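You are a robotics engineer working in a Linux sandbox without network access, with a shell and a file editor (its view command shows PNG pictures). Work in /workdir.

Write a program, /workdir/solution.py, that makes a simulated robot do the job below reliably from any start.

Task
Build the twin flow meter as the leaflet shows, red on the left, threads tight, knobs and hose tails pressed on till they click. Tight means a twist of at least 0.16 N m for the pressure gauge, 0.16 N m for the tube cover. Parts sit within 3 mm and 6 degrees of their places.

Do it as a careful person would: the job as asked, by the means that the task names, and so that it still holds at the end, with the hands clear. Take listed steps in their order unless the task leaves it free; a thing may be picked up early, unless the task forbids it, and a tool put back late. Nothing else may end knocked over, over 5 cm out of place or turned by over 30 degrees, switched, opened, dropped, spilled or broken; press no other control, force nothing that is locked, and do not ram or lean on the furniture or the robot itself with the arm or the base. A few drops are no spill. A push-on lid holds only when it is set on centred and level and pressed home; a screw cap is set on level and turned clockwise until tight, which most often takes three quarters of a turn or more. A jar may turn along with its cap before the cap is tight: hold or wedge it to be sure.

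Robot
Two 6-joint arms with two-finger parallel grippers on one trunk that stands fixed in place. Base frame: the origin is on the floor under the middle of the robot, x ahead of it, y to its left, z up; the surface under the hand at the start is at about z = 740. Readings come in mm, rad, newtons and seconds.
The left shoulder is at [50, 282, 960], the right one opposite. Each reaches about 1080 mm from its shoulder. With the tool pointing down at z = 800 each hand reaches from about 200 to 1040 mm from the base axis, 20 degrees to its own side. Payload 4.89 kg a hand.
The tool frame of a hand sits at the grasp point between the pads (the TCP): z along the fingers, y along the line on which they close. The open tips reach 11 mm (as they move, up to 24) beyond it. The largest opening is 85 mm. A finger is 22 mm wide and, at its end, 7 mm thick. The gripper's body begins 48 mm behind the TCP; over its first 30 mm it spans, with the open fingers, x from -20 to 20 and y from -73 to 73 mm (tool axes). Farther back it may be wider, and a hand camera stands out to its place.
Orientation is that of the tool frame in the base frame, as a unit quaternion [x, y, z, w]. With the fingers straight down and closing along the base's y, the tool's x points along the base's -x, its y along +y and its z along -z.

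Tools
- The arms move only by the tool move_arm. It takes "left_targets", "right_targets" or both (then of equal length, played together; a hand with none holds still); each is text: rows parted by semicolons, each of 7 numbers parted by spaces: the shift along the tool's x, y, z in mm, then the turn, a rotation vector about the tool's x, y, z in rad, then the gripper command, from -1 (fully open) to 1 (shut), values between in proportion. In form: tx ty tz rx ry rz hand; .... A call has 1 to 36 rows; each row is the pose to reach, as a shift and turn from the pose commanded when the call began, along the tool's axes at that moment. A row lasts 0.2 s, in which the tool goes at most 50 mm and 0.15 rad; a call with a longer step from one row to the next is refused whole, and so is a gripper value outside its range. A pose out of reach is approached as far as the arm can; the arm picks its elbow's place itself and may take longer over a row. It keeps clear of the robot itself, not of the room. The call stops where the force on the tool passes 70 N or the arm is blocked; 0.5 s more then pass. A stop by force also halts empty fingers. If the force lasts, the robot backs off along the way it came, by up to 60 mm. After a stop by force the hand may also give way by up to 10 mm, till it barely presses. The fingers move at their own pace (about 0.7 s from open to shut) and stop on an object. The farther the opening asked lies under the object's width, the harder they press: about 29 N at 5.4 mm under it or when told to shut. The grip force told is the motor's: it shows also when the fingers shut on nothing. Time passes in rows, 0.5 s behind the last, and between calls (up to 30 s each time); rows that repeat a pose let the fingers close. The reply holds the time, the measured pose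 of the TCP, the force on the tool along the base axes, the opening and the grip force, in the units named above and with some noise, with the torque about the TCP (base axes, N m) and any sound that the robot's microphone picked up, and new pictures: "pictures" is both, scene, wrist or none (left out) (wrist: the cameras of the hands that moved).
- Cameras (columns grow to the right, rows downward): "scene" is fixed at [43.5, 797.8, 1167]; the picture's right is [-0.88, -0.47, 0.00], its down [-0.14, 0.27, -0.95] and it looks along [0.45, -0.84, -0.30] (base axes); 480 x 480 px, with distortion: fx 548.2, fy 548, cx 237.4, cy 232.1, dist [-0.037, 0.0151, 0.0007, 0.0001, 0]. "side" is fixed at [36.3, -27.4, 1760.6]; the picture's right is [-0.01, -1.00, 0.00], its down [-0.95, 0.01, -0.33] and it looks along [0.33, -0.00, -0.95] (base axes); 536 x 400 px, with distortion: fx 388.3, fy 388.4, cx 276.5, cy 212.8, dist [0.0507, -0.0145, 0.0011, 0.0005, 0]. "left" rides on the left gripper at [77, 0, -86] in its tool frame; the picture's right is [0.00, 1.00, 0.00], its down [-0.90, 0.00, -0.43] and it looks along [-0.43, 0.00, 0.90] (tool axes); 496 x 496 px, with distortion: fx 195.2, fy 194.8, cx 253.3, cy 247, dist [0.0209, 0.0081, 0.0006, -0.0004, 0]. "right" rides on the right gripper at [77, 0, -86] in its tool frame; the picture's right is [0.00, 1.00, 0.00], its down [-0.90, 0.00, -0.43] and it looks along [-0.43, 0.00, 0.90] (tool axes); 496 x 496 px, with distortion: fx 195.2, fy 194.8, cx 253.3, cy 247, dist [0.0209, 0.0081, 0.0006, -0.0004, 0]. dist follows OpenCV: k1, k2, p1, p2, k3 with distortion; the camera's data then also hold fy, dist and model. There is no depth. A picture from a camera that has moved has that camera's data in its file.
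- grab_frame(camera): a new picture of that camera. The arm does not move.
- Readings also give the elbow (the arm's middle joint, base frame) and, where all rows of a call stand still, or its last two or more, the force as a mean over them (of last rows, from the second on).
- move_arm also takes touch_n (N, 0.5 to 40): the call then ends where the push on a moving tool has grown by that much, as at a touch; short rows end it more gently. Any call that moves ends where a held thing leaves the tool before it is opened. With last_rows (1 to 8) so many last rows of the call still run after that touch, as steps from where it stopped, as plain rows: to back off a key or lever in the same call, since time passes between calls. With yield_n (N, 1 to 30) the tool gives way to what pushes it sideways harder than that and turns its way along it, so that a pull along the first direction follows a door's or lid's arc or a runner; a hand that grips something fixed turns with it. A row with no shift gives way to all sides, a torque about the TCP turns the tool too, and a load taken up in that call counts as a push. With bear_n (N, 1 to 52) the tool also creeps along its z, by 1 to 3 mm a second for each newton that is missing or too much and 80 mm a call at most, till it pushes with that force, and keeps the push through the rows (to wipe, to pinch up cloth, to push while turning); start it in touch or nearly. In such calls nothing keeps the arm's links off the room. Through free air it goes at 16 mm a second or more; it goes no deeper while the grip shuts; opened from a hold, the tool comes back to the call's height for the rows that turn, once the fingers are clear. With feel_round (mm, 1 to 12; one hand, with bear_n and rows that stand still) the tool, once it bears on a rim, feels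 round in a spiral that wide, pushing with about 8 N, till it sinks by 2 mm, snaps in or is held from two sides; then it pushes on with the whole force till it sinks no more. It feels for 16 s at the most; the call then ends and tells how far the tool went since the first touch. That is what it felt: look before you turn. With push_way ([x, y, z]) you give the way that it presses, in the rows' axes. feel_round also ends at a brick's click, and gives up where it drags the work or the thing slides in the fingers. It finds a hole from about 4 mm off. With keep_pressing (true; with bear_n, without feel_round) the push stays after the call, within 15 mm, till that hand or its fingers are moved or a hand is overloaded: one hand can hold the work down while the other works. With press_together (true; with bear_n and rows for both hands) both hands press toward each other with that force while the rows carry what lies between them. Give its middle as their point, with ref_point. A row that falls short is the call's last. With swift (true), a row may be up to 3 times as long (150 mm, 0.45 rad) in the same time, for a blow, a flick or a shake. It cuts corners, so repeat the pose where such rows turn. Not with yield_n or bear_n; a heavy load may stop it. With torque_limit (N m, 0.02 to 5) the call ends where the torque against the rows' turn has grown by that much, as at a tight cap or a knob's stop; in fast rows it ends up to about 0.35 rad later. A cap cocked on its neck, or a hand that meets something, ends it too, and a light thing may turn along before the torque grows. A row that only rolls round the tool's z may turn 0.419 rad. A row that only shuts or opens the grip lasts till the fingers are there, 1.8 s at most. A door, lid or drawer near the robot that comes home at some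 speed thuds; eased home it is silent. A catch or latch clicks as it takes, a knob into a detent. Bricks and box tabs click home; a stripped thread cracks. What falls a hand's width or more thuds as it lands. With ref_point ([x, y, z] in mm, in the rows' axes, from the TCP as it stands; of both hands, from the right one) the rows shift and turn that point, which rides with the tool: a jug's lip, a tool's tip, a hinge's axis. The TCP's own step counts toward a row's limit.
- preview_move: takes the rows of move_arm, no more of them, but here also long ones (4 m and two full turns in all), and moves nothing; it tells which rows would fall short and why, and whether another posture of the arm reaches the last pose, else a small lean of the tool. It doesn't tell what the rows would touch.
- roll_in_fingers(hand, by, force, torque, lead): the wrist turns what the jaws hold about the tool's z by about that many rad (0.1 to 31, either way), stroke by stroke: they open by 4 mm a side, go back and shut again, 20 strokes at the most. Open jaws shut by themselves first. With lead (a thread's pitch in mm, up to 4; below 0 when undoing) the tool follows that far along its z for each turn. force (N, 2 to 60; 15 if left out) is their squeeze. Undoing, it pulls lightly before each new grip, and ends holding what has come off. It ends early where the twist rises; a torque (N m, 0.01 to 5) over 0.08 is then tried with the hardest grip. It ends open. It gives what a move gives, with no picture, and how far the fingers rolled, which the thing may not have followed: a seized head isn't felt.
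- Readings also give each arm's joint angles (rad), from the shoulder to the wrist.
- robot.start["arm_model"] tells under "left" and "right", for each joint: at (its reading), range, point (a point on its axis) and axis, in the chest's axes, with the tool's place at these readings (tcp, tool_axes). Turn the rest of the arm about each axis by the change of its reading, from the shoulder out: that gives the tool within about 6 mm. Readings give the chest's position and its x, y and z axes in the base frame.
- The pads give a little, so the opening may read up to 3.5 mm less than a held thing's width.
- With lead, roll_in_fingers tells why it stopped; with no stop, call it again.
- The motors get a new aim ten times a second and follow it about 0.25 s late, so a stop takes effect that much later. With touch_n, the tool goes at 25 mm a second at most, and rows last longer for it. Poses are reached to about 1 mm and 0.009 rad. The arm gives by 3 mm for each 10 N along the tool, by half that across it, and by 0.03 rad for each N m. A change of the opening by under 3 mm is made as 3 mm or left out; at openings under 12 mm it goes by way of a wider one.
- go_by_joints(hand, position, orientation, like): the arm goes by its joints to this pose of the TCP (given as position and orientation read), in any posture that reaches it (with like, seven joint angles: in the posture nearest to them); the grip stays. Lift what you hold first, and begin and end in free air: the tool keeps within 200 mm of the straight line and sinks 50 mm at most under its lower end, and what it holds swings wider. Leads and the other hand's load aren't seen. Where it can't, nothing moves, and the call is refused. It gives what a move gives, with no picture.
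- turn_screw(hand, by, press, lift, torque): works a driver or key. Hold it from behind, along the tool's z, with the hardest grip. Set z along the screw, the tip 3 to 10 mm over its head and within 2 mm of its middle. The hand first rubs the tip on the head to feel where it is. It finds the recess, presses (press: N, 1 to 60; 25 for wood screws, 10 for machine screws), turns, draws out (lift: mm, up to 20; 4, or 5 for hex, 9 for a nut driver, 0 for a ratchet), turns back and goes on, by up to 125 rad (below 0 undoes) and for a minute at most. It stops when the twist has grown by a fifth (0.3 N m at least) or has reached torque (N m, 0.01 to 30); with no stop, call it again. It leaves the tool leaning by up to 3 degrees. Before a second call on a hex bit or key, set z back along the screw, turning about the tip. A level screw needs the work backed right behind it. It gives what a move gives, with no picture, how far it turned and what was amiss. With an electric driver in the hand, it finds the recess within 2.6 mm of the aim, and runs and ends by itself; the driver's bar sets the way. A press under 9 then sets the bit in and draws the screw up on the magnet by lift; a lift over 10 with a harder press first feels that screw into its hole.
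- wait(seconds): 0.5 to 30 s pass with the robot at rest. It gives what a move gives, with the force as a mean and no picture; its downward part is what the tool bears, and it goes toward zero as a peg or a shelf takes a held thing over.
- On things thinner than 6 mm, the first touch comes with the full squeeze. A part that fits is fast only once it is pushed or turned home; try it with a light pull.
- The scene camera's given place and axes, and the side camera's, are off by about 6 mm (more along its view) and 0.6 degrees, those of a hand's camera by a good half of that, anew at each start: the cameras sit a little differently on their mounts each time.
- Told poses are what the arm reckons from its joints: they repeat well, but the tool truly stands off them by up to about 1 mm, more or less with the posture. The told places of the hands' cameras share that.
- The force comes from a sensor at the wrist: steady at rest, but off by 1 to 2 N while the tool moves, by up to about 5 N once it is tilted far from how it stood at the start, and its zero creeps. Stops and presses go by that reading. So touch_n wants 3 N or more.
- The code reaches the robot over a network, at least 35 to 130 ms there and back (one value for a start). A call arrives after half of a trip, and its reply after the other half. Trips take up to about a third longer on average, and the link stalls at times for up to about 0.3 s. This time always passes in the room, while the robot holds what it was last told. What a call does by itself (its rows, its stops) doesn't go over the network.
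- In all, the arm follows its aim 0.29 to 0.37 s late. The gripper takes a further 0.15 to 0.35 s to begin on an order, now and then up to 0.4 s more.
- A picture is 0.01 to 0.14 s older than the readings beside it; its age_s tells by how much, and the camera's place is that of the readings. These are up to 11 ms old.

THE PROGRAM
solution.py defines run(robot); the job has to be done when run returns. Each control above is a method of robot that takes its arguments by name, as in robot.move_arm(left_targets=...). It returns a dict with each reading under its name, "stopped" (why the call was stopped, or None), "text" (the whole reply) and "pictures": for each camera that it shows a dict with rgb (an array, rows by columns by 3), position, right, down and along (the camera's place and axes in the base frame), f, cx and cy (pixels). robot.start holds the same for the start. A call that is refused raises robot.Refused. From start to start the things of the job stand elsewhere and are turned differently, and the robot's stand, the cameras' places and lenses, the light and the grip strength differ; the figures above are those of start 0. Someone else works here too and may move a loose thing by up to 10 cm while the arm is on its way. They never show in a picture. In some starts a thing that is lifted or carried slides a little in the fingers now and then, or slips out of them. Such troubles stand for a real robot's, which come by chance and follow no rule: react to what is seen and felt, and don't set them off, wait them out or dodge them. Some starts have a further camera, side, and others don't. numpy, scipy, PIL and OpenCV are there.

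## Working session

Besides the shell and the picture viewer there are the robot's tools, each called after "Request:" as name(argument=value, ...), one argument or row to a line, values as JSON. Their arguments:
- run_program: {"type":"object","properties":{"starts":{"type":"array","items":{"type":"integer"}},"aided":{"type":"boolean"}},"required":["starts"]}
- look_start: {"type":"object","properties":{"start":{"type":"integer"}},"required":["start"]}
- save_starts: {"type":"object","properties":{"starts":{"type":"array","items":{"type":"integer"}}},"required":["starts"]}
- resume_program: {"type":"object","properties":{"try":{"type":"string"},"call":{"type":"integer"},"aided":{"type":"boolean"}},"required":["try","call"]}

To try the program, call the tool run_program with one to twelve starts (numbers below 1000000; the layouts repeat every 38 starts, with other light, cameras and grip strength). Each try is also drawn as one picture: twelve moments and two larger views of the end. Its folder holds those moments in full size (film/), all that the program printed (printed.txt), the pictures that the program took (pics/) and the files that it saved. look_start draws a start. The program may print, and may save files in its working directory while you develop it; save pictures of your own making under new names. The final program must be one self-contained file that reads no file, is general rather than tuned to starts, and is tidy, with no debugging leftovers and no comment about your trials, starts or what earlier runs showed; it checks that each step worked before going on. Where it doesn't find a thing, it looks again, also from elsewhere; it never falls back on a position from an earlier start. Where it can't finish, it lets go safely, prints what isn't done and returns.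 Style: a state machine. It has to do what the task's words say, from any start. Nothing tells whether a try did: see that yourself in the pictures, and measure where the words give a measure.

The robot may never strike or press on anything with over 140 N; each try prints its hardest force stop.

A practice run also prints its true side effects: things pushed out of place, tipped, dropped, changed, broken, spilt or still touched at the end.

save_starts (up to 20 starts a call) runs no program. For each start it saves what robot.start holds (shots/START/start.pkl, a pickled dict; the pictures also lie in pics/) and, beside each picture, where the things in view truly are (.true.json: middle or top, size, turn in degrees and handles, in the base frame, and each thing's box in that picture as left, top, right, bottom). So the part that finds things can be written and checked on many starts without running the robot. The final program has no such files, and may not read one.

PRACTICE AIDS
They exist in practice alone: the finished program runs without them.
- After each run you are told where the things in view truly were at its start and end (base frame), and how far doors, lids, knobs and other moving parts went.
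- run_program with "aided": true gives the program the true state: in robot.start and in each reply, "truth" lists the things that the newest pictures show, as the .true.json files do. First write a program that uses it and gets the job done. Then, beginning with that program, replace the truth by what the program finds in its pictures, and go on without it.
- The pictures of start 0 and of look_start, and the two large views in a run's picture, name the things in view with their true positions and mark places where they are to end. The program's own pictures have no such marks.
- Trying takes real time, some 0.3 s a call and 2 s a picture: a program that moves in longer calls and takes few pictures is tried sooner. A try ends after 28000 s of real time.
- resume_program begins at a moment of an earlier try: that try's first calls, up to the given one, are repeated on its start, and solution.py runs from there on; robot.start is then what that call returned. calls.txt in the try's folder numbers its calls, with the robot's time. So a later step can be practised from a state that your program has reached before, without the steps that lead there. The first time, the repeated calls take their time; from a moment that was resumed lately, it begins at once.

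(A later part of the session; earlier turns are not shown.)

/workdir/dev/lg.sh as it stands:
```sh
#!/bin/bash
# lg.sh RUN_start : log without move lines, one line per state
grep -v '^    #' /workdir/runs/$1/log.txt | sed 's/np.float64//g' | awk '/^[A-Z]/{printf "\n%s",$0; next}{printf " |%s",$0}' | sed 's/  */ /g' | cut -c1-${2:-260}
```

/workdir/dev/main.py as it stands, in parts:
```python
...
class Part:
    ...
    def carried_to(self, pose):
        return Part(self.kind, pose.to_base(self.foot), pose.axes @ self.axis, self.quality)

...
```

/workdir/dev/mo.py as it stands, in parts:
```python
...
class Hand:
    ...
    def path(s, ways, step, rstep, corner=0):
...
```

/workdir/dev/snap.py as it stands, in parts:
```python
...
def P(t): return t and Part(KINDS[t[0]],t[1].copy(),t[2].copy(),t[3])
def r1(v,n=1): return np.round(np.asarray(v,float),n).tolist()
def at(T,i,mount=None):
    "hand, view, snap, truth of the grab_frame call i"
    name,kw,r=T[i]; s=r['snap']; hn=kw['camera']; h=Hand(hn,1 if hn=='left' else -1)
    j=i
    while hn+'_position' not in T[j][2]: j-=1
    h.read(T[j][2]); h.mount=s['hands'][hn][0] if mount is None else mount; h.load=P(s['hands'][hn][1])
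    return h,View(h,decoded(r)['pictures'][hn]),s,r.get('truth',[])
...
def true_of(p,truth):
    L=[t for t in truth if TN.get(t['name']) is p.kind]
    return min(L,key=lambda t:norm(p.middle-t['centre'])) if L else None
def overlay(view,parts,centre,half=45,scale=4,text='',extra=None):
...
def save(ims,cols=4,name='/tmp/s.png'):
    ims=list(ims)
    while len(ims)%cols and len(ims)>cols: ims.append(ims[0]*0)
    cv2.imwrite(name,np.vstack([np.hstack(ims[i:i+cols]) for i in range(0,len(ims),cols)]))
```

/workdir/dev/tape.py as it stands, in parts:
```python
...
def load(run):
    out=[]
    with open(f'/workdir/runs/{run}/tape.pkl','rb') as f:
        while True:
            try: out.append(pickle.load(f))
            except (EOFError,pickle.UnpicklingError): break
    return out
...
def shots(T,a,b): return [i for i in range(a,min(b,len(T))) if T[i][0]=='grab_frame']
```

```bash
cd /workdir; for s in 67 55; do tail -32 runs/013_start$s/log.txt | cut -c1-190 | grep -v '^ *[~^]*$' | tail -22; echo ======; done; tail -3 runs/013_start55/calls.txt | cut -c1-200
```

```text
  seen q0.67 err[0.6, -1.1, 0.4] lean 90/90 PASS_ON c30 tilt0 w17+10
PICK right hose tail #218 t254 pic73 left
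    #219 255.1 l1 [282.9, 114.3, 813.4] w27.6 F[-1.0, 0.0, 0.0] Tz-0.03 
    #220 257.4 l8 [282.6, 114.8, 778.3] w27.6 F[-1.0, 0.0, 0.0] Tz-0.01 {'touch_n': 4.0}
    #221 258.9 l1 [282.5, 114.9, 778.4] w18.8 F[-1.0, 0.0, 1.0] Tz-0.01 
    #222 260.2 l3 [282.1, 115.2, 807.7] w18.8 F[-0.0, 0.0, -1.0] Tz-0.04 
HAND_OVER right hose tail #222 t260 pic73 left
    #223 262.9 l10 [419.3, -0.9, 934.4] w18.8 F[0.0, 0.0, -1.0] Tz-0.08 
  load err[0.3, -0.4, 0.7] lean 45/45
    #225 265.1 r7 [418.6, -106.1, 1011.4] w18.0 F[0.0, 0.0, 1.0] Tz-0.08 
    #226 266.4 r3 [419.8, -58.7, 964.2] w18.0 F[0.0, 0.0, 1.0] Tz-0.05 
    #227 268.3 r6 [418.3, -42.0, 947.6] w18.0 F[1.0, 0.0, 1.0] Tz-0.03 {'touch_n': 4.0}
    #228 269.6 r1 [418.3, -42.0, 947.6] w7.2 F[0.0, 0.0, 1.0] Tz-0.08 
    #229 270.9 l1 [419.2, -0.9, 934.5] w30.4 F[0.0, 0.0, -2.0] Tz-0.08 
    #230 272.4 l4 [419.3, 48.7, 984.8] w30.4 F[-0.0, 0.0, -2.0] Tz-0.03 
SEAT right hose tail #230 t272 pic74 right
    #231 274.6 l7 [452.5, 599.8, 1000.1] w30.4 F[0.0, -0.0, -0.0] Tz-0.02 
    #233 276.8 r7 [292.2, -138.1, 864.8] w7.2 F[-0.0, -0.0, 1.0] Tz0.00 
  block [320.9, -48.2, 0.4] q0.73
  load err[0.1, 0.0, 0.5] lean 0/0
    #235 277.8 r1 [292.6, -135.8, 859.6] w7.2 F[-0.0, 0.0, 0.0] Tz0.02 
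    #236 279.2 r8 [293.1, -136.4, 855.3] w7.2 F[0.0, 1.0, 1.0] Tz0.01 {'touch_n': 4.0} stopped in row 4 (right hand): touch
======
    #146 166.5 r3 [484.1, -179.0, 945.5] w85.1 F[-0.0, 0.0, 0.0] Tz0.00 
    #149 168.1 l3 [485.2, 11.2, 946.6] w85.1 F[0.0, 1.0, 0.0] Tz-0.04 
    #149 168.1 r3 [484.9, -289.2, 946.7] w85.1 F[0.0, 0.0, 0.0] Tz-0.01 
    #152 169.4 l3 [483.7, -99.2, 946.0] w85.1 F[0.0, 1.0, 0.0] Tz-0.03 
    #152 169.4 r3 [483.6, -398.3, 946.2] w85.1 F[0.0, 0.0, 0.0] Tz0.00 
    #155 170.6 l2 [574.8, -97.9, 946.0] w85.1 F[0.0, 0.0, 1.0] Tz-0.04 
    #155 170.6 r2 [574.8, -398.5, 946.8] w85.1 F[-0.0, 1.0, 0.0] Tz-0.01 
    #158 172.2 l3 [573.8, 11.3, 945.7] w85.1 F[-0.0, 1.0, 1.0] Tz-0.01 
    #158 172.2 r3 [573.3, -289.0, 945.9] w85.1 F[-0.0, 0.0, 0.0] Tz0.00 
    #161 173.5 l3 [574.9, 120.7, 946.4] w85.1 F[0.0, 0.0, 0.0] Tz-0.03 
    #161 173.5 r3 [574.1, -178.6, 945.2] w85.1 F[0.0, -0.0, -0.0] Tz0.01 
    #164 174.9 l3 [574.6, 231.3, 946.4] w85.1 F[-0.0, -0.0, -0.0] Tz-0.02 
    #164 174.9 r3 [573.9, -68.9, 946.4] w85.1 F[-0.0, -1.0, 0.0] Tz-0.01 
    #167 176.3 l2 [648.7, 231.4, 946.1] w85.1 F[0.0, 1.0, 0.0] Tz-0.03 
    #167 176.3 r2 [649.2, -69.4, 945.8] w85.1 F[0.0, 0.0, -0.0] Tz0.00 
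    #170 177.8 l3 [648.7, 121.5, 946.0] w85.1 F[0.0, 1.0, 1.0] Tz-0.03 
    #170 177.8 r3 [649.5, -178.9, 945.7] w85.1 F[-0.0, 0.0, 0.0] Tz0.00 
    #173 179.3 l3 [649.4, 10.7, 946.4] w85.1 F[1.0, 1.0, 1.0] Tz-0.01 
    #173 179.3 r3 [648.5, -288.3, 946.8] w85.1 F[0.0, 0.0, 0.0] Tz-0.01 
    #176 180.7 l3 [648.7, -99.1, 945.3] w85.1 F[0.0, 1.0, 1.0] Tz-0.04 
    #176 180.7 r3 [649.8, -399.2, 945.9] w85.1 F[0.0, 0.0, 0.0] Tz-0.01 
MAP left hose tail #178 t181 pic66 left
======
176 180.7 s move_arm
177 180.8 s grab_frame
178 180.8 s grab_frame
```

```bash
cd /workdir && for s in 67 55; do cat runs/013_start$s/printed.txt | tail -5; ls -la --time-style=full-iso runs/013_start$s | awk '{print $5,$7,$9}'; done; for s in 43 46 47 49 52 75; do stat -c '%y %n' runs/013_start$s/log.txt; done; dmesg 2>/dev/null | tail -5; cat /sys/fs/cgroup/memory.events /sys/fs/cgroup/memory.max /sys/fs/cgroup/memory.peak 2>/dev/null; free -m; df -h /workdir /tmp | cat; ps aux --sort=-rss | head -5 | cut -c1-200
```

```text
pick: the part slipped out of the fingers
  
4096 13:29:46.185027267 .
4096 13:21:50.597047585 ..
5043 00:00:00.000000000 calls.txt
4096 13:29:46.161027268 film
1233888 00:00:00.000000000 film.png
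16688 13:28:53.221758581 log.txt
4096 13:28:49.714839368 pics
42 13:26:35.789350071 printed.txt
96044 13:21:06.898685793 solution.py
21524528 13:28:53.221758581 tape.pkl
seat: the part slipped out of the fingers
  
4096 13:27:07.229034058 .
4096 13:21:50.597047585 ..
3738 00:00:00.000000000 calls.txt
4096 13:27:07.213034059 film
1239190 00:00:00.000000000 film.png
11428 13:26:44.193035042 log.txt
4096 13:26:44.172798769 pics
42 13:25:53.607848631 printed.txt
96044 13:21:06.813564730 solution.py
18410450 13:26:44.185035042 tape.pkl
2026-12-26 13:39:55.987071266 +0000 runs/013_start43/log.txt
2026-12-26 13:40:23.705000032 +0000 runs/013_start46/log.txt
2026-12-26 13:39:11.075514602 +0000 runs/013_start47/log.txt
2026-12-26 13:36:18.114619801 +0000 runs/013_start49/log.txt
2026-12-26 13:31:54.569021782 +0000 runs/013_start52/log.txt
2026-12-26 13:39:53.853001307 +0000 runs/013_start75/log.txt
               total        used        free      shared  buff/cache   available
Mem:            3984         360        3383          13         463        3624
Swap:              0           0           0
Filesystem      Size  Used Avail Use% Mounted on
/dev/vda        252G  3.5G   78G   5% /
/dev/vda        252G  3.5G   78G   5% /
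USER       PID %CPU %MEM    VSZ   RSS TTY      STAT START   TIME COMMAND
root         1  0.3  0.3  65620 13480 ?        S<Ll 08:54   0:55 /process_api --firecracker-init --addr 0.0.0.0:2024 --max-ws-buffer-size 32768 --block-local-connections --log-vsock-port 5002 --contro
agent     4974  0.0  0.1   7112  4232 ?        R    13:41   0:00 ps aux --sort=-rss
agent      444  0.0  0.0   6204  3728 ?        Ss   08:54   0:00 bash /dev/fd/3
```

```bash
cd /workdir && export OMP_NUM_THREADS=1 OPENBLAS_NUM_THREADS=1; grep -n "colour(\|\.image\|Votes\|votes\." src/*.py | cut -c1-170
```

```text
src/d_views.py:46:        self.image = self.balanced(picture["rgb"].astype(np.float32))
src/d_views.py:77:    def colour(self, name):
src/d_views.py:80:            hsv = cv2.cvtColor(cv2.GaussianBlur(self.image, (0, 0), 0.6) / 255, cv2.COLOR_RGB2HSV)
src/d_views.py:105:    colours = sum(sample(view.image, line + k * along[:, None], cv2.INTER_CUBIC) for k in (-0.7, 0, 0.7)) / 3
src/d_views.py:110:        inside, outside = (sample(view.colour(name), line[which, 2:-2] + k * across[which, None]) for k in (-1.5, 1.5))
src/d_views.py:191:        _, _, stats, middles = cv2.connectedComponentsWithStats(np.uint8(sample(view.colour(name), pixels) > 0.5))
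src/e_parts.py:54:        around = sample(view.image, outer)
src/e_parts.py:55:        change = sample(view.image, inner) - around
src/e_parts.py:63:                inside, outside = (sample(view.colour(name), pixels[:, which]) for pixels in (inner, outer))
src/e_parts.py:139:            inner, outer = (sample(view.image, view.project(points)).max(1) for points in (middle, knob.foot + ring))
src/e_parts.py:172:        return step.home if kind is FILTER or sample(view.colour(kind.widest.colour), view.project(top)).mean() > 0.3 else None
src/e_parts.py:179:class Votes:
src/e_parts.py:191:        return sum(sample(view.colour(colour), pixels) * weight
src/f_bench.py:18:    blue = np.uint8(Votes(views, grid, nearness=8).share("blue mat") > 0.6)
src/f_bench.py:82:        image = np.log(cv2.GaussianBlur(view.image, (0, 0), 1.0) + 15)
src/f_bench.py:88:            examples = sample(tint, pixels)[sample(view.colour(name), pixels) > 0.3]
src/f_bench.py:92:        return np.float32(plain & smooth & (view.image.max(2) > 45))
src/f_bench.py:166:        votes, rise = Votes(views, grid), grid[..., 2] - self.support(grid)
src/f_bench.py:170:            blobs = votes.spots(kind, (rise > 1) & (rise < kind.marker_height + kind.radius + 15))
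```

```bash
cd /workdir && grep -n -A48 '^PICK left tube cover' runs/013_start49/log.txt | cut -c1-200 | head -52; grep '  block \[' runs/013_start49/log.txt | cut -c1-40 | awk '{printf "%s ",$0}' | sed 's/  block//g'
```

```text
374:PICK left tube cover #355 t422 pic82 right
375-    #356 423.8 r1 [441.8, -225.3, 898.3] w46.0 F[-0.0, 0.0, -0.0] Tz0.01 
376-    #357 426.7 r11 [441.9, -225.1, 848.7] w46.0 F[-0.0, 0.0, 0.0] Tz0.00 {'touch_n': 4.0}
377-    #358 428.9 r1 [441.6, -224.7, 847.8] w36.4 F[-0.0, 0.0, 0.0] Tz-0.02 
378-    #359 430.2 r3 [441.3, -224.8, 878.6] w36.4 F[-1.0, 0.0, -1.0] Tz-0.02 
379-SEAT left tube cover #359 t430 pic82 right
380-    #361 432.8 r9 [345.2, 16.4, 980.4] w36.4 F[-1.0, -0.0, -1.0] Tz0.01 
381-  block [321.4, -49.3, 0.1] q0.91
382-  load err[1.1, 1.1, 4.0] lean 0/1
383-    #363 433.8 r1 [345.8, 16.7, 975.1] w36.4 F[-1.0, 0.0, 0.0] Tz0.00 
384-    #364 437.3 r14 [346.1, 17.2, 906.5] w36.4 F[-1.0, 0.0, -0.0] Tz-0.01 {'touch_n': 4.0}
385-  block [321.6, -49.5, 0.2] q0.86
386-  load err[0.9, 0.9, 4.1] lean 0/1
387-    #366 438.3 r1 [345.4, 17.0, 900.2] w36.4 F[-0.0, 0.0, -0.0] Tz0.00 
388-    #367 440.0 r6 [345.4, 17.0, 892.3] w36.4 F[-1.0, 0.0, -0.0] Tz0.02 {'touch_n': 4.0} stopped in row 5 (right hand): touch
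389-    #368 444.8 r2 [345.3, 16.9, 892.2] w36.4 F[-0.0, 1.0, 0.0] Tz-0.02 {'bear_n': 8, 'feel_round': 4} the right tool went since the first touch: [-0.1, -0.1, 0.0] stopped in row 2 (right hand): it
390-  TROUBLE the left tube cover did not go in
391-RECOVER left tube cover #368 t445 pic84 right
392-SEAT left tube cover #368 t445 pic84 right
393-    #370 447.2 r8 [293.6, -50.3, 899.3] w36.4 F[-1.0, -0.0, -1.0] Tz0.01 
394-    #371 448.9 r10 [293.6, -49.2, 889.6] w36.4 F[-0.0, 0.0, 0.0] Tz0.00 {'touch_n': 4.0} stopped in row 6 (right hand): touch
395-    #373 451.1 r7 [345.1, 16.5, 986.2] w36.4 F[-1.0, -0.0, -0.0] Tz0.00 
396-  TROUBLE the block is not where it was
397-RECOVER left tube cover #374 t451 pic85 right
398-SEAT left tube cover #374 t451 pic85 right
399-    #376 453.4 r7 [292.0, -50.0, 904.8] w36.4 F[-1.0, 0.0, -0.0] Tz0.00 
400-    #377 455.6 r10 [293.4, -49.2, 889.3] w36.4 F[-1.0, 0.0, 0.0] Tz0.01 {'touch_n': 4.0} stopped in row 8 (right hand): touch
401-    #379 457.8 r7 [345.1, 15.9, 986.2] w36.4 F[-1.0, 0.0, -0.0] Tz-0.01 
402-  TROUBLE the block is not where it was
403-RECOVER left tube cover #380 t458 pic86 right
404-SEAT left tube cover #380 t458 pic86 right
405-    #382 460.1 r7 [292.9, -48.2, 904.2] w36.4 F[-0.0, 0.0, -0.0] Tz-0.01 
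406-    #383 462.1 r9 [293.5, -48.2, 889.3] w36.4 F[-0.0, 0.0, 0.0] Tz0.01 {'touch_n': 4.0} stopped in row 7 (right hand): touch
407-    #385 464.3 r7 [344.4, 15.6, 986.7] w36.4 F[-1.0, 0.0, -1.0] Tz0.00 
408-  TROUBLE the block is not where it was
409-RECOVER left tube cover #386 t464 pic87 right
410-SEAT left tube cover #386 t464 pic87 right
411-    #388 466.6 r7 [293.1, -49.4, 903.9] w36.4 F[-1.0, 0.0, -1.0] Tz0.00 
412-    #389 468.6 r9 [294.1, -48.9, 889.3] w36.4 F[-0.0, -0.0, 0.0] Tz0.00 {'touch_n': 4.0} stopped in row 7 (right hand): touch
413-    #391 470.8 r7 [344.9, 16.5, 986.3] w36.4 F[-1.0, -0.0, -0.0] Tz-0.01 
414-  TROUBLE the block is not where it was
415-RECOVER left tube cover #392 t471 pic88 right
416-SET_DOWN left tube cover #392 t471 pic88 right
417-    #394 474.2 r10 [320.6, -216.3, 868.5] w36.4 F[-1.0, -0.0, -0.0] Tz0.01 
418-    #395 476.3 r7 [320.8, -214.9, 853.2] w36.4 F[-0.0, 0.0, -0.0] Tz0.00 {'touch_n': 4.0} stopped in row 7 (right hand): touch
419-    #396 477.6 r1 [320.7, -214.9, 853.2] w48.4 F[-0.0, 0.0, -0.0] Tz0.01 
420-    #397 478.9 r3 [320.4, -215.2, 888.5] w48.4 F[-0.0, 0.0, -1.0] Tz-0.02 
421-CHOOSE left tube cover #397 t479 pic88 right
422-  chose right SEAT c3 tilt0 w36+10 [0.0, -164.0, 15.0]
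--
428:PICK left tube cover #407 t484 pic91 right
429-    #408 485.8 r1 [327.5, -213.9, 888.7] w45.2 F[-1.0, 0.0, 0.0] Tz0.00 
 [320.5, -50.7, 785.9, 0.0] found  [321.1, -49.9, 0.4] q0.80  [321.6, -49.6, 0.5] q0.71  [321.4, -49.9, 0.3] q0.86  [320.1, -51.1, 0.1] q0.81  [319.8, -51.2, -0.1] q0.89  [321.3, -50.2, 0.1] q0.86  [321.2, -50.1, 0.6] q0.87  [320.1, -51.1, -0.1] q0.89  [319.7, -51.0, -0.1] q0.89  [319.7, -51.6, -0.2] q0.90  [319.8, -51.0, -0.3] q0.88  [321.3, -50.4, -0.5] q0.67  [321.4, -49.5, 0.5] q0.89  [321.6, -49.3, 0.2] q0.82  [321.5, -49.4, 0.5] q0.69  [321.5, -49.5, 0.4] q0.74  [321.6, -50.0, 0.1] q0.71  [321.5, -49.9, -0.6] q0.80  [321.4, -49.7, 0.1] q0.88  [321.6, -49.7, -0.1] q0.79  [321.4, -49.7, -0.1] q0.86  [321.3, -49.4, -0.0] q0.81  [321.4, -49.3, 0.1] q0.91  [321.6, -49.5, 0.2] q0.86 
```

```bash
cd /workdir && export OMP_NUM_THREADS=1 OPENBLAS_NUM_THREADS=1; cat > dev/blk.py <<'EOF'
"""where the block (truth) moved during runs"""
import sys; sys.path.insert(0,'/workdir/dev')
from tape import *
for run in sys.argv[1:]:
    T=load(run); last=None; out=[]
    for i in shots(T,0,99999):
        r=T[i][2]; b=[t for t in r.get('truth',[]) if t['name']=='flow meter block']
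        if not b: continue
        c=np.array([*b[0]['centre'][:2],b[0]['yaw']])
        if last is not None and np.abs(c-last[1]).max()>1.1: out.append(f"{last[0]}-{i} {r['snap']['state']}{r['snap']['step']} {(c-last[1]).tolist()}")
        last=i,c
    print(run,out)
EOF
python3 dev/blk.py 013_start{43,46,47,49,52,75,67,55} 012_start{0,1,6,7}
```

```text
013_start43 []
013_start46 []
013_start47 ['436-462 CHECK11 [0.0, 2.0, 0.0]']
013_start49 ['365-374 SEAT10 [6.0, 9.0, -1.0]']
013_start52 ['62-70 CHECK0 [-3.0, 2.0, 1.0]']
013_start75 ['249-276 CHECK5 [-1.0, 0.0, -3.0]']
013_start67 []
013_start55 []
012_start0 []
012_start1 []
012_start6 []
012_start7 []
```

```bash
cd /workdir && sed -n '/^SEAT gauge/,/^CHOOSE/p' runs/013_start75/log.txt | cut -c1-210 | head -44;  sed -n '/^SEAT left red knob/,/^CHOOSE/p' runs/013_start52/log.txt | cut -c1-210 | head -20
```

```text
SEAT gauge #246 t325 pic60 left
    #248 328.0 l9 [490.4, 50.4, 870.3] w49.3 F[-0.0, -0.0, -1.0] Tz0.00 
  block [470.4, 49.7, -0.4] q0.79
  load err[-0.5, -0.3, -1.1] lean 0/2
    #250 329.1 l1 [490.2, 49.2, 864.9] w49.3 F[-0.0, -1.0, -1.0] Tz-0.01 
    #251 330.7 l6 [490.5, 49.7, 857.8] w49.3 F[-1.0, 0.0, -2.0] Tz-0.01 {'touch_n': 4.0} stopped in row 5 (left hand): touch
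    #252 348.3 l2 [490.3, 50.1, 853.5] w48.7 F[-1.0, -15.0, 4.0] Tz-0.05 {'bear_n': 8, 'feel_round': 4} the left tool went since the first touch: [0.1, 0.3, -0.1]
SCREW gauge #252 t348 pic61 left
    #253 350.5 l1 [490.3, 50.1, 853.5] w59.1 F[0.0, -0.0, -0.0] Tz-0.02 
    #254 353.3 l10 [490.7, 54.5, 851.1] w59.1 F[0.0, -0.0, -0.0] Tz-0.02 
    #255 355.3 l1 [488.6, 51.8, 852.0] w49.3 F[-6.0, -6.0, 2.0] Tz0.01 
    #256 359.9 l15 [488.0, 52.7, 850.9] w49.3 F[-10.0, -3.0, 2.0] Tz0.01 {'torque_limit': 0.1}
    #257 361.7 l1 [487.7, 52.7, 850.9] w59.1 F[0.0, -1.0, -1.0] Tz-0.01 
    #258 365.2 l14 [493.8, 51.1, 851.8] w59.1 F[0.0, -0.0, -0.0] Tz-0.01 
    #259 367.3 l1 [492.6, 49.9, 852.2] w50.1 F[-5.0, -3.0, 2.0] Tz0.00 
    #260 373.1 l15 [497.7, 51.9, 851.1] w50.1 F[10.0, 2.0, -0.0] Tz-0.02 {'torque_limit': 0.1}
    #261 374.9 l1 [497.8, 52.0, 851.1] w59.6 F[-0.0, -0.0, -0.0] Tz-0.02 
    #262 378.4 l14 [488.4, 50.7, 850.7] w60.8 F[6.0, 4.0, -1.0] Tz-0.03 
    #263 380.5 l1 [490.5, 52.0, 852.8] w50.1 F[10.0, 8.0, 3.0] Tz0.04 
    #264 384.4 l15 [486.0, 49.7, 851.7] w50.1 F[-3.0, 4.0, 6.0] Tz0.04 {'torque_limit': 0.1}
    #265 386.1 l1 [486.0, 49.8, 851.7] w58.8 F[1.0, -0.0, -0.0] Tz0.00 
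    #266 389.8 l14 [490.8, 48.8, 848.1] w58.8 F[-0.0, -0.0, -0.0] Tz-0.01 
    #267 391.9 l1 [489.9, 47.9, 848.4] w49.3 F[-2.0, -2.0, 0.0] Tz-0.01 
    #268 394.8 l15 [486.9, 49.9, 847.6] w49.3 F[-3.0, -0.0, -0.0] Tz-0.12 {'torque_limit': 0.1} stopped in row 8 (left hand): the torque grew by the amount asked
    #269 395.8 l1 [487.0, 50.0, 847.6] w49.3 F[-5.0, 1.0, 0.0] Tz0.17 
    #270 396.8 l1 [487.0, 50.0, 847.6] w49.3 F[-2.0, 2.0, 0.0] Tz0.21 
    #271 397.7 l1 [487.1, 50.1, 847.6] w49.3 F[-2.0, 2.0, -0.0] Tz0.22 
    #272 398.7 l1 [487.2, 50.2, 847.6] w49.3 F[-3.0, 3.0, 0.0] Tz0.28 
RELEASE gauge #272 t399 pic61 left
    #273 399.9 l1 [487.7, 49.0, 847.7] w61.3 F[0.0, -0.0, -0.0] Tz-0.02 
    #274 401.2 l3 [487.4, 49.7, 882.9] w61.3 F[-0.0, -0.0, -1.0] Tz-0.03 
CHECK gauge #274 t401 pic61 left
    #275 403.1 l2 [491.0, 49.7, 891.6] w85.1 F[0.0, 0.0, -1.0] Tz-0.01 
  block [469.4, 50.5, -4.9] q0.88
  seated 21.0 err[0.3, 0.5, -0.4] lean 0/0
CHOOSE left flow tube #276 t403 pic62 left
SEAT left red knob #59 t76 pic26 right
    #61 78.5 r9 [294.5, 49.8, 846.0] w26.4 F[1.0, 0.0, -0.0] Tz-0.01 
  block [320.1, -1.0, -0.1] q0.93
  load err[0.7, -0.1, 1.2] lean 0/2
    #63 79.5 r1 [294.7, 48.7, 840.4] w26.4 F[-0.0, 0.0, -1.0] Tz0.01 
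    #64 81.0 r7 [294.7, 49.1, 835.0] w26.4 F[0.0, 1.0, -0.0] Tz0.01 {'touch_n': 4.0} stopped in row 4 (right hand): touch
    #65 99.1 r2 [291.5, 50.7, 824.8] w26.4 F[13.0, 3.0, 5.0] Tz0.07 {'bear_n': 8, 'feel_round': 4} the right tool went since the first touch: [-3.2, 1.2, -0.4]
PRESS left red knob #65 t99 pic27 right
    #66 101.1 r14 [291.9, 50.9, 821.8] w26.4 F[2.0, 1.0, -3.0] Tz-0.02 {'touch_n': 26.0} heard: snap stopped in row 7 (right hand): touch
RELEASE left red knob #66 t101 pic27 right
    #67 102.4 r1 [292.0, 51.0, 823.2] w38.4 F[1.0, 1.0, -0.0] Tz0.00 
    #68 103.7 r3 [291.7, 50.9, 858.3] w38.4 F[-0.0, -0.0, -1.0] Tz0.00 
CHECK left red knob #68 t104 pic27 right
    #69 105.4 r2 [292.5, 44.3, 888.0] w85.1 F[1.0, -0.0, 0.0] Tz0.00 
  block [317.3, 0.6, 1.9] q0.91
  seated 9.5 err[0.4, -1.0, -0.2] lean 0/0
CHOOSE right green knob #70 t105 pic28 right
```

```bash
cd /workdir && for s in 43 46 47 49 52 75 67 55; do awk -v s=$s '/^[A-Z]/{st=$1" "$2" "$3" "$4" "$5} /^  (load|seen)/{ if (match($0,/err\[[^]]*\]/)) {split(substr($0,RSTART+4,RLENGTH-5),e,","); match($0,/lean [0-9]+\/[0-9]+/); split(substr($0,RSTART+5,RLENGTH-5),l,"/"); d=l[1]-l[2]; if (e[1]^2+e[2]^2+e[3]^2>5.5 || d*d>17 || /SLIPPED/) print s, st, $0}}' runs/013_start$s/log.txt | sed 's/  */ /g' | cut -c1-170; done; bash dev/lg.sh 013_start52 210 | sed -n '18,75p' | grep -v '^RECOVER\|^SURVEY\|^RELEASE\|^PRESS'
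```

```text
43 HAND_OVER left red knob #78 load err[-0.1, -0.4, -0.7] lean 45/41 SLIPPED q0.69 [3.0, 0.1, -0.1] err[-0.0, 1.6, 1.5] lean 45/41
43 SEAT left red knob #87 load err[0.2, -1.2, 3.0] lean 0/3
43 SEAT left red knob #93 load err[0.5, -0.2, -0.1] lean 0/3 SLIPPED q0.56 [-1.4, 0.2, -0.2] err[1.8, -2.1, 0.0] lean 6/3
43 SEAT right green knob #121 load err[0.6, -0.5, -1.1] lean 0/0 SLIPPED q0.30 [-2.4, -0.0, -0.2] err[0.5, -1.0, -1.1] lean 12/0
43 SEAT right green knob #124 load err[0.3, -0.8, -2.3] lean 0/12 SLIPPED q0.51 [-0.7, 0.0, 0.1] err[0.3, -3.3, -2.7] lean 12/12
43 HAND_OVER right hose tail #186 load err[-0.1, -3.9, 1.8] lean 45/45 SLIPPED q0.51 [0.4, -0.1, -0.8] err[0.0, -3.1, 0.2] lean 51/45
43 SEAT right hose tail #195 load err[-0.0, 0.0, -1.0] lean 0/1 SLIPPED q0.40 [-2.7, 0.0, -0.1] err[2.5, -1.4, -1.0] lean 0/1
43 SEAT right hose tail #199 load err[3.0, -1.1, -0.1] lean 0/0
43 SEAT right tube cover #441 load err[0.2, -0.6, 3.7] lean 0/1
43 SEAT right tube cover #441 load err[-0.7, -0.3, 3.3] lean 0/1
46 HAND_OVER right green knob #84 load err[0.6, -0.1, 0.1] lean 45/41 SLIPPED q0.72 [-2.9, -0.0, 2.3] err[0.6, 1.0, -2.9] lean 39/41
46 SEAT right green knob #93 load err[-0.0, -0.6, -2.7] lean 0/3
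46 INSPECT right hose tail #159 seen q0.48 err[-50.4, 12.5, 0.3] lean 90/90 PASS_ON c29 tilt0 w17+10
46 HAND_OVER filter #286 t331 pic88 load err[-0.5, -1.6, -0.9] lean 45/135
46 SEAT filter #294 t343 pic89 load err[-0.4, 1.1, -1.5] lean 0/179
47 SEAT left flow tube #263 load err[0.5, -0.1, -0.2] lean 0/0 SLIPPED q0.45 [-7.4, 0.1, -0.4] err[-0.2, 2.2, -0.1] lean 7/0
47 SEAT left flow tube #266 load err[-2.6, 0.8, -1.0] lean 0/7
47 INSPECT right tube cover #407 seen q0.60 err[1.8, 3.4, 1.0] lean 88/90 PASS_ON c20 tilt2 w36+10
47 HAND_OVER right tube cover #420 load err[0.1, 0.9, 0.7] lean 45/47 SLIPPED q0.51 [-0.6, -0.0, -1.0] err[0.1, -1.8, -1.4] lean 50/47
49 SEAT left tube cover #359 load err[1.1, 1.1, 4.0] lean 0/1
49 SEAT left tube cover #359 load err[0.9, 0.9, 4.1] lean 0/1
49 INSPECT left tube cover #398 seen q0.40 err[1.4, 0.0, -9.6] lean 0/0 SEAT c3 tilt0 w36+10
52 HAND_OVER left hose tail #109 load err[0.5, 1.4, -0.2] lean 45/45 SLIPPED q0.48 [-0.0, -0.1, -5.7] err[0.5, 0.1, -4.3] lean 69/45
52 HAND_OVER left hose tail #136 load err[-0.3, 0.5, -0.2] lean 45/45 SLIPPED q0.41 [0.0, -0.2, -1.4] err[-0.5, -0.1, -1.1] lean 51/45
52 INSPECT right hose tail #177 seen q0.35 err[-52.3, -14.1, 0.5] lean 90/90 PASS_ON c31 tilt0 w17+10
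75 SEAT left red knob #59 load err[0.3, -0.1, -0.0] lean 0/0 SLIPPED q0.57 [-3.9, 0.1, -0.8] err[0.8, 1.0, 0.4] lean 18/0
75 SEAT left red knob #62 load err[-0.0, 0.7, -4.4] lean 0/17 SLIPPED q0.70 [-0.4, -0.0, 0.8] err[-0.0, 2.8, -5.4] lean 12/17
67 SEAT left hose tail #118 load err[-0.2, 0.1, 0.4] lean 1/1 SLIPPED q0.30 [0.8, 0.0, -0.0] err[1.1, 0.9, 0.3] lean 6/1
67 SEAT left hose tail #122 load err[1.0, -0.1, -0.6] lean 0/5
CHECK right green knob #93 t132 pic32 left | block [316.4, 1.5, 2.4] q0.85 | seated 8.5 err[-0.5, -0.2, -0.2] lean 0/0
CHOOSE left hose tail #95 t134 pic33 left | chose left PASS_ON c27 tilt0 w17+10 [92.0, -97.0, -27.0]
INSPECT left hose tail #96 t134 pic33 left | seen q0.53 err[0.2, 0.8, 0.5] lean 90/90 PASS_ON c26 tilt0 w17+10
PICK left hose tail #105 t139 pic36 left
HAND_OVER left hose tail #109 t146 pic36 left | load err[0.5, 1.4, -0.2] lean 45/45 SLIPPED q0.48 [-0.0, -0.1, -5.7] err[0.5, 0.1, -4.3] lean 69/45 | TROUBLE the hands met on the way in
SET_DOWN left hose tail #116 t156 pic37 left
CHOOSE left hose tail #122 t166 pic37 left | chose left PASS_ON c24 tilt0 w17+10 [-30.0, 155.0, -27.0]
INSPECT left hose tail #123 t166 pic37 left | seen q0.41 err[-0.5, 0.5, 0.5] lean 90/90 PASS_ON c24 tilt0 w17+10
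PICK left hose tail #132 t171 pic40 left
HAND_OVER left hose tail #136 t178 pic40 left | load err[-0.3, 0.5, -0.2] lean 45/45 SLIPPED q0.41 [0.0, -0.2, -1.4] err[-0.5, -0.1, -1.1] lean 51/45
SEAT left hose tail #145 t191 pic41 right | block [317.2, 0.1, 2.1] q0.85 | load err[0.7, -0.3, 0.2] lean 0/1
CHECK left hose tail #154 t204 pic42 right | block [317.1, 0.5, 2.4] q0.87 | seated 3.5 err[0.0, -1.1, -0.2] lean 0/0
CHOOSE right hose tail #156 t205 pic43 right | chose left MOVE c75 tilt15 w8+10 [59.0, 169.0, -27.0]
INSPECT right hose tail #158 t208 pic43 left | seen q0.47 err[-0.1, -1.4, 0.5] lean 90/90 MOVE c75 tilt15 w8+10
PICK right hose tail #167 t214 pic46 left
SET_DOWN right hose tail #171 t220 pic46 left
CHOOSE right hose tail #176 t229 pic46 left | chose left PASS_ON c32 tilt0 w17+10 [-10.0, 165.0, -28.0]
INSPECT right hose tail #177 t229 pic46 left | seen q0.35 err[-52.3, -14.1, 0.5] lean 90/90 PASS_ON c31 tilt0 w17+10
PICK right hose tail #186 t234 pic49 left | TROUBLE the fingers did not shut on the hose tail
FIND_BLOCK right hose tail #191 t242 pic49 left
MAP right hose tail #233 t266 pic77 left | block [317.2, 0.6, 785.8, 2.3] found [('gauge', [125.0, 0.0, -11.0], 0, 0.7), ('tube cover', [-57.0, -162.0, -17.0], 93, 0.76), ('tube cover', [120.0, 175.0, 16.0], 0,
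CHOOSE right hose tail #233 t266 pic77 left | chose left PASS_ON c39 tilt0 w17+10 [42.0, 181.0, -27.0]
INSPECT right hose tail #235 t288 pic77 left | seen q0.43 err[-0.9, 2.0, 0.5] lean 90/90 PASS_ON c33 tilt0 w17+10
PICK right hose tail #244 t294 pic80 left
HAND_OVER right hose tail #248 t301 pic80 left | load err[0.4, 0.1, -0.0] lean 45/45
SEAT right hose tail #256 t315 pic81 right | block [317.4, 1.1, 2.2] q0.75 | load err[-0.1, -0.5, 0.6] lean 0/0
CHECK right hose tail #265 t327 pic82 right | block [317.3, 0.9, 2.2] q0.79 | seated 2.5 err[0.3, -0.7, -0.2] lean 0/0
CHOOSE filter #267 t329 pic83 right | chose left MOVE c133 tilt30 w11+10 [88.0, 218.0, -41.0]
INSPECT filter #269 t332 pic83 left | seen q0.71 err[-0.2, 0.6, 0.1] lean 90/90 MOVE c127 tilt30 w11+10
PICK filter #278 t339 pic86 left | TROUBLE the fingers met something on the way in
CHOOSE filter #281 t344 pic86 left | chose right MOVE c127 tilt30 w11+10 [89.0, 218.0, -41.0]
INSPECT filter #283 t347 pic86 right | seen q0.68 err[0.1, -0.8, 0.1] lean 90/90 MOVE c127 tilt30 w11+10
PICK filter #292 t354 pic89 right | TROUBLE the fingers met something on the way in
CHOOSE filter #295 t359 pic89 right | chose left MOVE c136 tilt30 w11+10 [89.0, 217.0, -41.0]
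INSPECT filter #297 t363 pic89 left | seen q0.70 err[-1.0, -0.8, 0.1] lean 90/90 MOVE c132 tilt30 w11+10
PICK filter #306 t369 pic92 left | TROUBLE the fingers met something on the way in
CHOOSE filter #309 t373 pic92 left | chose right MOVE c139 tilt30 w11+10 [88.0, 217.0, -41.0]
INSPECT filter #311 t376 pic92 right | seen q0.58 err[0.2, -1.8, 0.1] lean 90/90 MOVE c143 tilt30 w11+10
PICK filter #320 t383 pic95 right | TROUBLE the fingers met something on the way in
CHOOSE filter #323 t387 pic95 right | TROUBLE found no filter that can be taken
FIND_BLOCK filter #324 t389 pic95 right | TROUBLE a pose was out of reach
```

```bash
cd /workdir && sed -n '/^PICK filter #278/,/^CHOOSE/p;/^PICK filter #292/,/^CHOOSE/p;/^PICK filter #320/,$p' runs/013_start52/log.txt | cut -c1-250 | head -40; python3 -c "
import sys; sys.path.insert(0,'dev')
from tape import *
T=load('013_start52'); t=T[325][2]['text']; print(t[t.index('right_joint'):][:900])"
```

```text
PICK filter #278 t339 pic86 left
    #279 340.2 l1 [411.9, 235.3, 802.7] w20.7 F[-1.0, -10.0, 32.0] Tz-0.19 
    #280 341.2 l8 [412.0, 235.4, 802.8] w20.3 F[0.0, 0.0, 3.0] Tz-0.01 {'touch_n': 4.0} stopped in row 2 (left hand): touch
  TROUBLE the fingers met something on the way in
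RECOVER filter #280 t341 pic86 left
    #281 343.6 l4 [415.3, 257.4, 841.1] w20.3 F[-0.0, 0.0, 0.0] Tz0.01 
CHOOSE filter #281 t344 pic86 left
PICK filter #292 t354 pic89 right
    #293 355.6 r1 [411.5, 236.9, 803.4] w20.7 F[-5.0, -8.0, 28.0] Tz-0.01 
    #294 356.7 r8 [411.7, 236.9, 803.5] w20.7 F[-2.0, -2.0, 3.0] Tz-0.01 {'touch_n': 4.0} stopped in row 2 (right hand): touch
  TROUBLE the fingers met something on the way in
RECOVER filter #294 t357 pic89 right
    #295 359.1 r4 [413.5, 260.1, 842.3] w21.3 F[-0.0, 1.0, -1.0] Tz0.02 
CHOOSE filter #295 t359 pic89 right
PICK filter #320 t383 pic95 right
    #321 384.4 r1 [412.4, 236.1, 803.3] w21.3 F[-2.0, -9.0, 30.0] Tz-0.16 
    #322 385.5 r8 [412.8, 236.2, 803.2] w20.7 F[-1.0, -1.0, 2.0] Tz0.00 {'touch_n': 4.0} stopped in row 3 (right hand): touch
  TROUBLE the fingers met something on the way in
RECOVER filter #322 t386 pic95 right
    #323 386.8 r3 [415.0, 258.0, 842.1] w21.3 F[0.0, 0.0, -1.0] Tz0.00 
CHOOSE filter #323 t387 pic95 right
  TROUBLE found no filter that can be taken
RECOVER filter #323 t387 pic95 right
    #324 388.7 r3 [417.7, 279.8, 881.4] w21.3 F[0.0, 0.0, -1.0] Tz-0.02 
FIND_BLOCK filter #324 t389 pic95 right
    #325 389.7 l9 [450.7, 600.1, 998.9] w20.3 F[-0.0, 0.0, 0.0] Tz0.01  right hand out of reach, approached as far as the arm can: row 1 (row 1: joint 3 at its end (1 is at the shoul
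    #325 389.7 r9 [417.5, 278.4, 891.1] w21.3 F[-0.0, 1.0, -1.0] Tz0.03  right hand out of reach, approached as far as the arm can: row 1 (row 1: joint 3 at its end (1 is at the shoul
  TROUBLE a pose was out of reach
RECOVER filter #325 t390 pic95 right
    #326 391.4 r4 [416.5, 278.9, 892.7] w85.1 F[-0.0, 0.0, -1.0] Tz0.01  right hand out of reach, approached as far as the arm can: row 1 (row 1: joint 3 at its end (1 is at the shoul
  TROUBLE a pose was out of reach
RECOVER filter #326 t391 pic95 right
    #327 392.3 r4 [416.7, 278.8, 895.0] w85.1 F[-0.0, 0.0, -1.0] Tz0.01  right hand out of reach, approached as far as the arm can: row 1 (row 1: joint 3 at its end (1 is at the shoul
  TROUBLE a pose was out of reach
RECOVER filter #327 t392 pic95 right
    #328 393.2 r3 [415.9, 279.1, 897.9] w85.1 F[-0.0, 0.0, -1.0] Tz0.02  right hand out of reach, approached as far as the arm can: row 1 (row 1: joint 3 at its end (1 is at the shoul
  TROUBLE a pose was out of reach
RECOVER filter #328 t393 pic95 right
    #329 394.1 r3 [415.6, 280.0, 901.0] w85.1 F[-0.0, 1.0, -1.0] Tz0.03  right hand out of reach, approached as far as the arm can: row 1 (row 1: joint 3 at its end (1 is at the shoul
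  TROUBLE a pose was out of reach
right_joint angles: [0.993, 1.326, 0.0, 0.024, 0.894, 1.791, 2.749]
right_elbow: [279.2, -69.9, 1062.0]
right hand out of reach, approached as far as the arm can: row 1 (row 1: joint 3 at its end (1 is at the shoulder); short by 11.0 mm and 0.0 rad)
left joints allow a turn about the tool's z of: [2.269, -3.665]
right joints allow a turn about the tool's z of: [0.175, -5.76]
chest position: [0.0, 0.1, 960.0]
chest axes: [[1.0, 0.0, 0.0], [0.0, 1.0, 0.0], [0.0, 0.0, 1.0]]
```

```bash
cd /workdir && export OMP_NUM_THREADS=1 OPENBLAS_NUM_THREADS=1; python3 - <<'EOF'
import sys; sys.path.insert(0,'dev')
from snap import *
ims=[]
for run,n in (('013_start52',3),('013_start46',7),('013_start47',7)):
    T=load(run); S=[i for i in shots(T,0,9999) if T[i][2]['snap']['step']==4 and T[i][2]['snap']['state'] in ('INSPECT','HAND_OVER')][:n]
    for i in S:
        h,v,s,tr=at(T,i); p=h.load.carried_to(h.pose) if h.load else P(s['part']); t=true_of(p,tr)
        ims.append(overlay(v,[],p.middle,half=22,scale=6,text=f"{run[-2:]} {i} y{t['yaw']} t{t['tilt']}",extra=p.at(np.array([-6.]))))
        print(run,i,r1(p.axis,2),t['yaw'],t['tilt'])
save(ims,6)
EOF
```

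```text
013_start52 272 [0.14, 0.99, 0.0] 174.0 90
013_start52 275 [0.14, 0.99, 0.0] 174.0 90
013_start52 277 [0.14, 0.99, 0.0] 174.0 90
013_start46 257 [0.04, 1.0, -0.0] -2.0 90
013_start46 260 [0.04, 1.0, -0.0] -2.0 90
013_start46 262 [0.04, 1.0, -0.0] -2.0 90
013_start46 276 [-0.5, 0.86, 0.0] 30.0 90
013_start46 279 [-0.5, 0.86, 0.0] 30.0 90
013_start46 281 [-0.5, 0.86, 0.0] 30.0 90
013_start46 288 [-0.0, 0.7, 0.71] -68.0 135
013_start47 158 [0.07, -1.0, 0.0] 3.0 90
013_start47 161 [0.07, -1.0, 0.0] 3.0 90
013_start47 163 [0.07, -1.0, 0.0] 3.0 90
013_start47 178 [-0.5, 0.87, -0.0] -149.0 90
013_start47 181 [-0.5, 0.87, -0.0] -149.0 90
013_start47 183 [-0.5, 0.87, -0.0] -149.0 90
013_start47 190 [-0.0, -0.71, 0.71] -71.0 46
```

View /tmp/s.png

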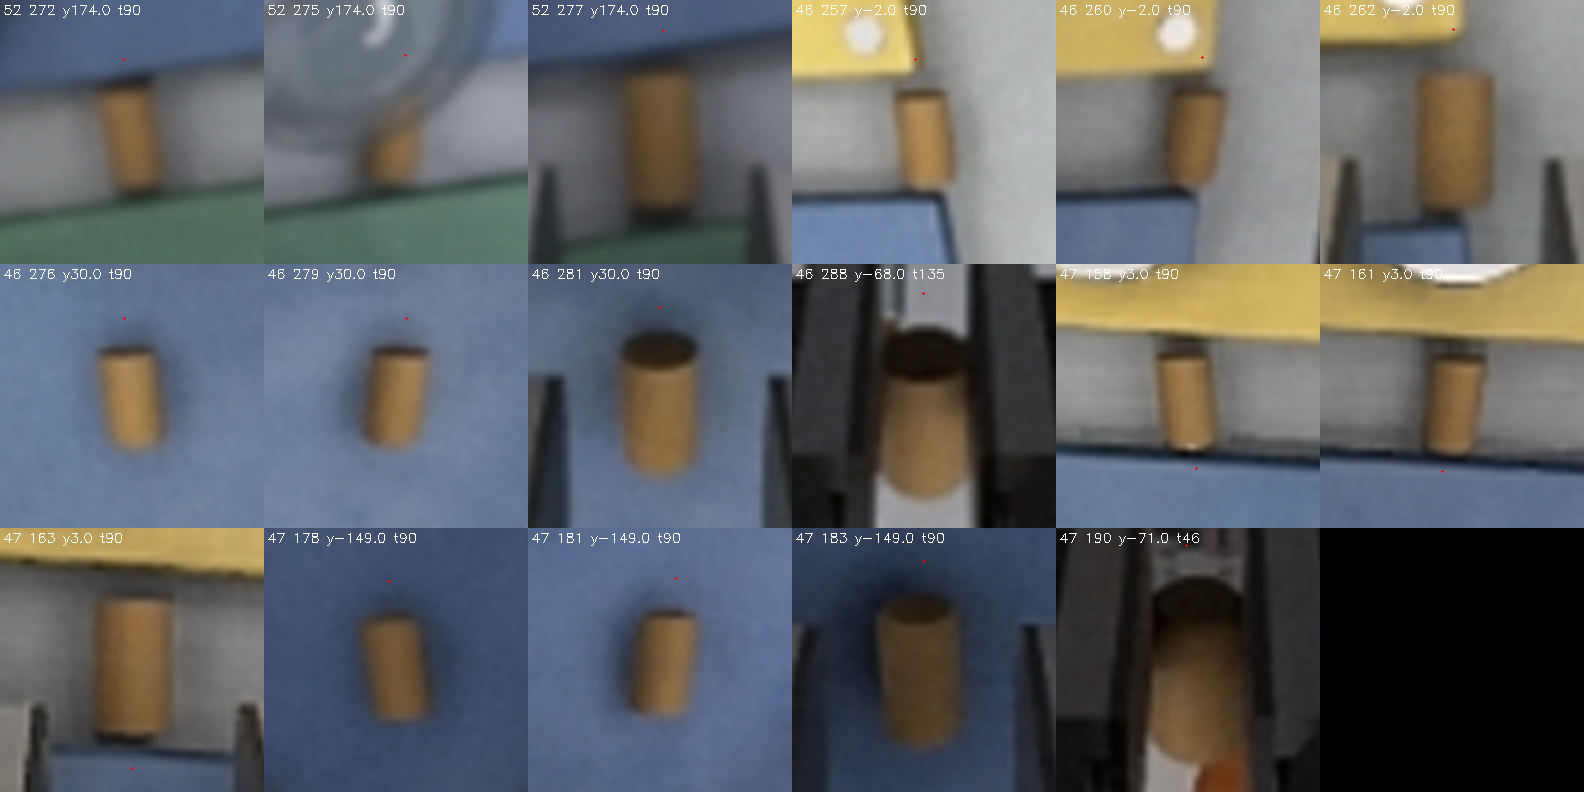

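```bash
cd /workdir && ls dev/*.png runs/00[1-4]*/*.png /tmp/*leaf* 2>/dev/null | head -30; ls runs | head -12; ls runs/00[1-3]*/pics | head -40
```

```text
runs/003_start0/film.png
runs/004_start0/film.png
003_start0
004_start0
005_start7
006_start1
006_start10
006_start2
006_start5
006_start6
006_start8
007_start7
008_start45
008_start7
000_left.json
000_left.png
000_right.json
000_right.png
000_scene.json
000_scene.png
000_side.json
000_side.png
005_left.json
005_left.png
009_left.json
009_left.png
011_left.json
011_left.png
013_left.json
013_left.png
016_left.json
016_left.png
018_left.json
018_left.png
020_left.json
020_left.png
023_left.json
023_left.png
025_left.json
025_left.png
027_left.json
027_left.png
030_left.json
030_left.png
032_left.json
032_left.png
034_left.json
034_left.png
036_left.json
036_left.png
```

```bash
cd /workdir && python3 - <<'EOF'
import cv2,glob,numpy as np
F=sorted(glob.glob('runs/003_start0/pics/0[0-3]*_left.png'))[1:7]+sorted(glob.glob('runs/004_start0/pics/*_left.png'))[1:7]
ims=[cv2.putText(cv2.resize(cv2.imread(f),(240,240)),f[5:8]+f[-13:-9],(3,14),0,.5,(255,0,255),1) for f in F]
while len(ims)<12: ims.append(ims[0]*0)
cv2.imwrite('/tmp/s.png',np.vstack([np.hstack(ims[:6]),np.hstack(ims[6:12])]))
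EOF
```

```text
(no output)
```

View /tmp/s.png

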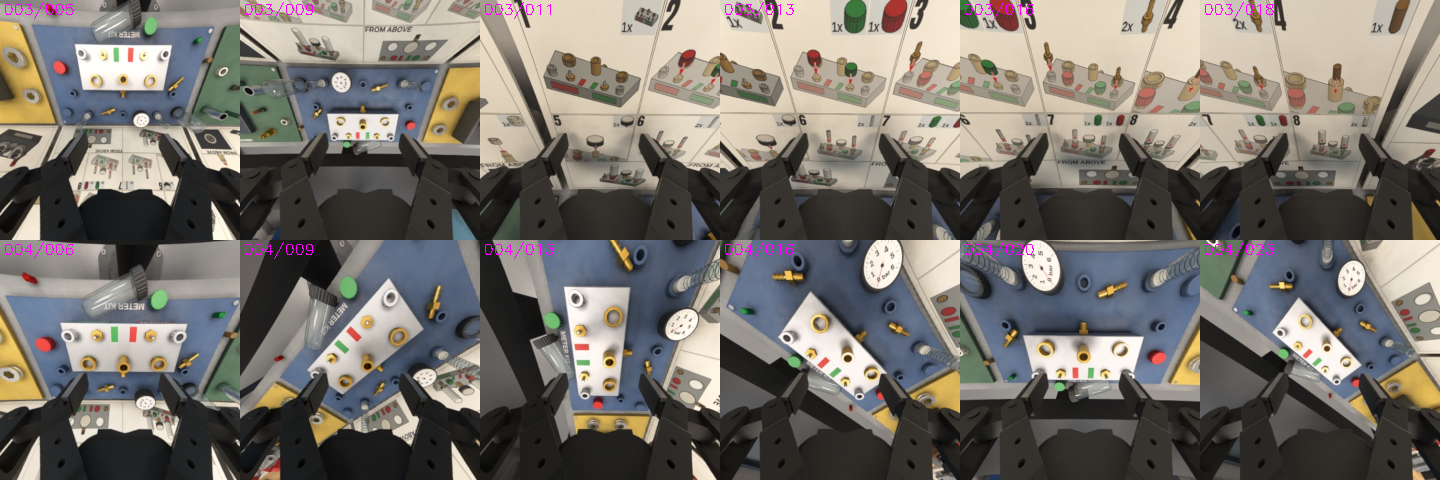

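```bash
cd /workdir && export OMP_NUM_THREADS=1; python3 - <<'EOF'
import cv2,glob,numpy as np,sys
sys.path.insert(0,'dev')
from snap import *
def c(f,x0,y0,x1,y1): return cv2.resize(cv2.imread(f'runs/003_start0/pics/{f}_left.png')[y0:y1,x0:x1],(400,400),interpolation=cv2.INTER_CUBIC)
ims=[c('018',200,0,440,240),c('027',200,0,440,240),c('025',130,0,370,240),c('025',260,0,400,140)]
T=load('013_start43')
for i in [i for i in shots(T,0,9999) if T[i][2]['snap']['step'] in(8,9) and T[i][2]['snap']['state']=='INSPECT'][1:5]:
    h,v,s,tr=at(T,i); ims.append(overlay(v,[],P(s['part']).middle,half=20,scale=10))
save(ims,4)
EOF
```

```text
(no output)
```

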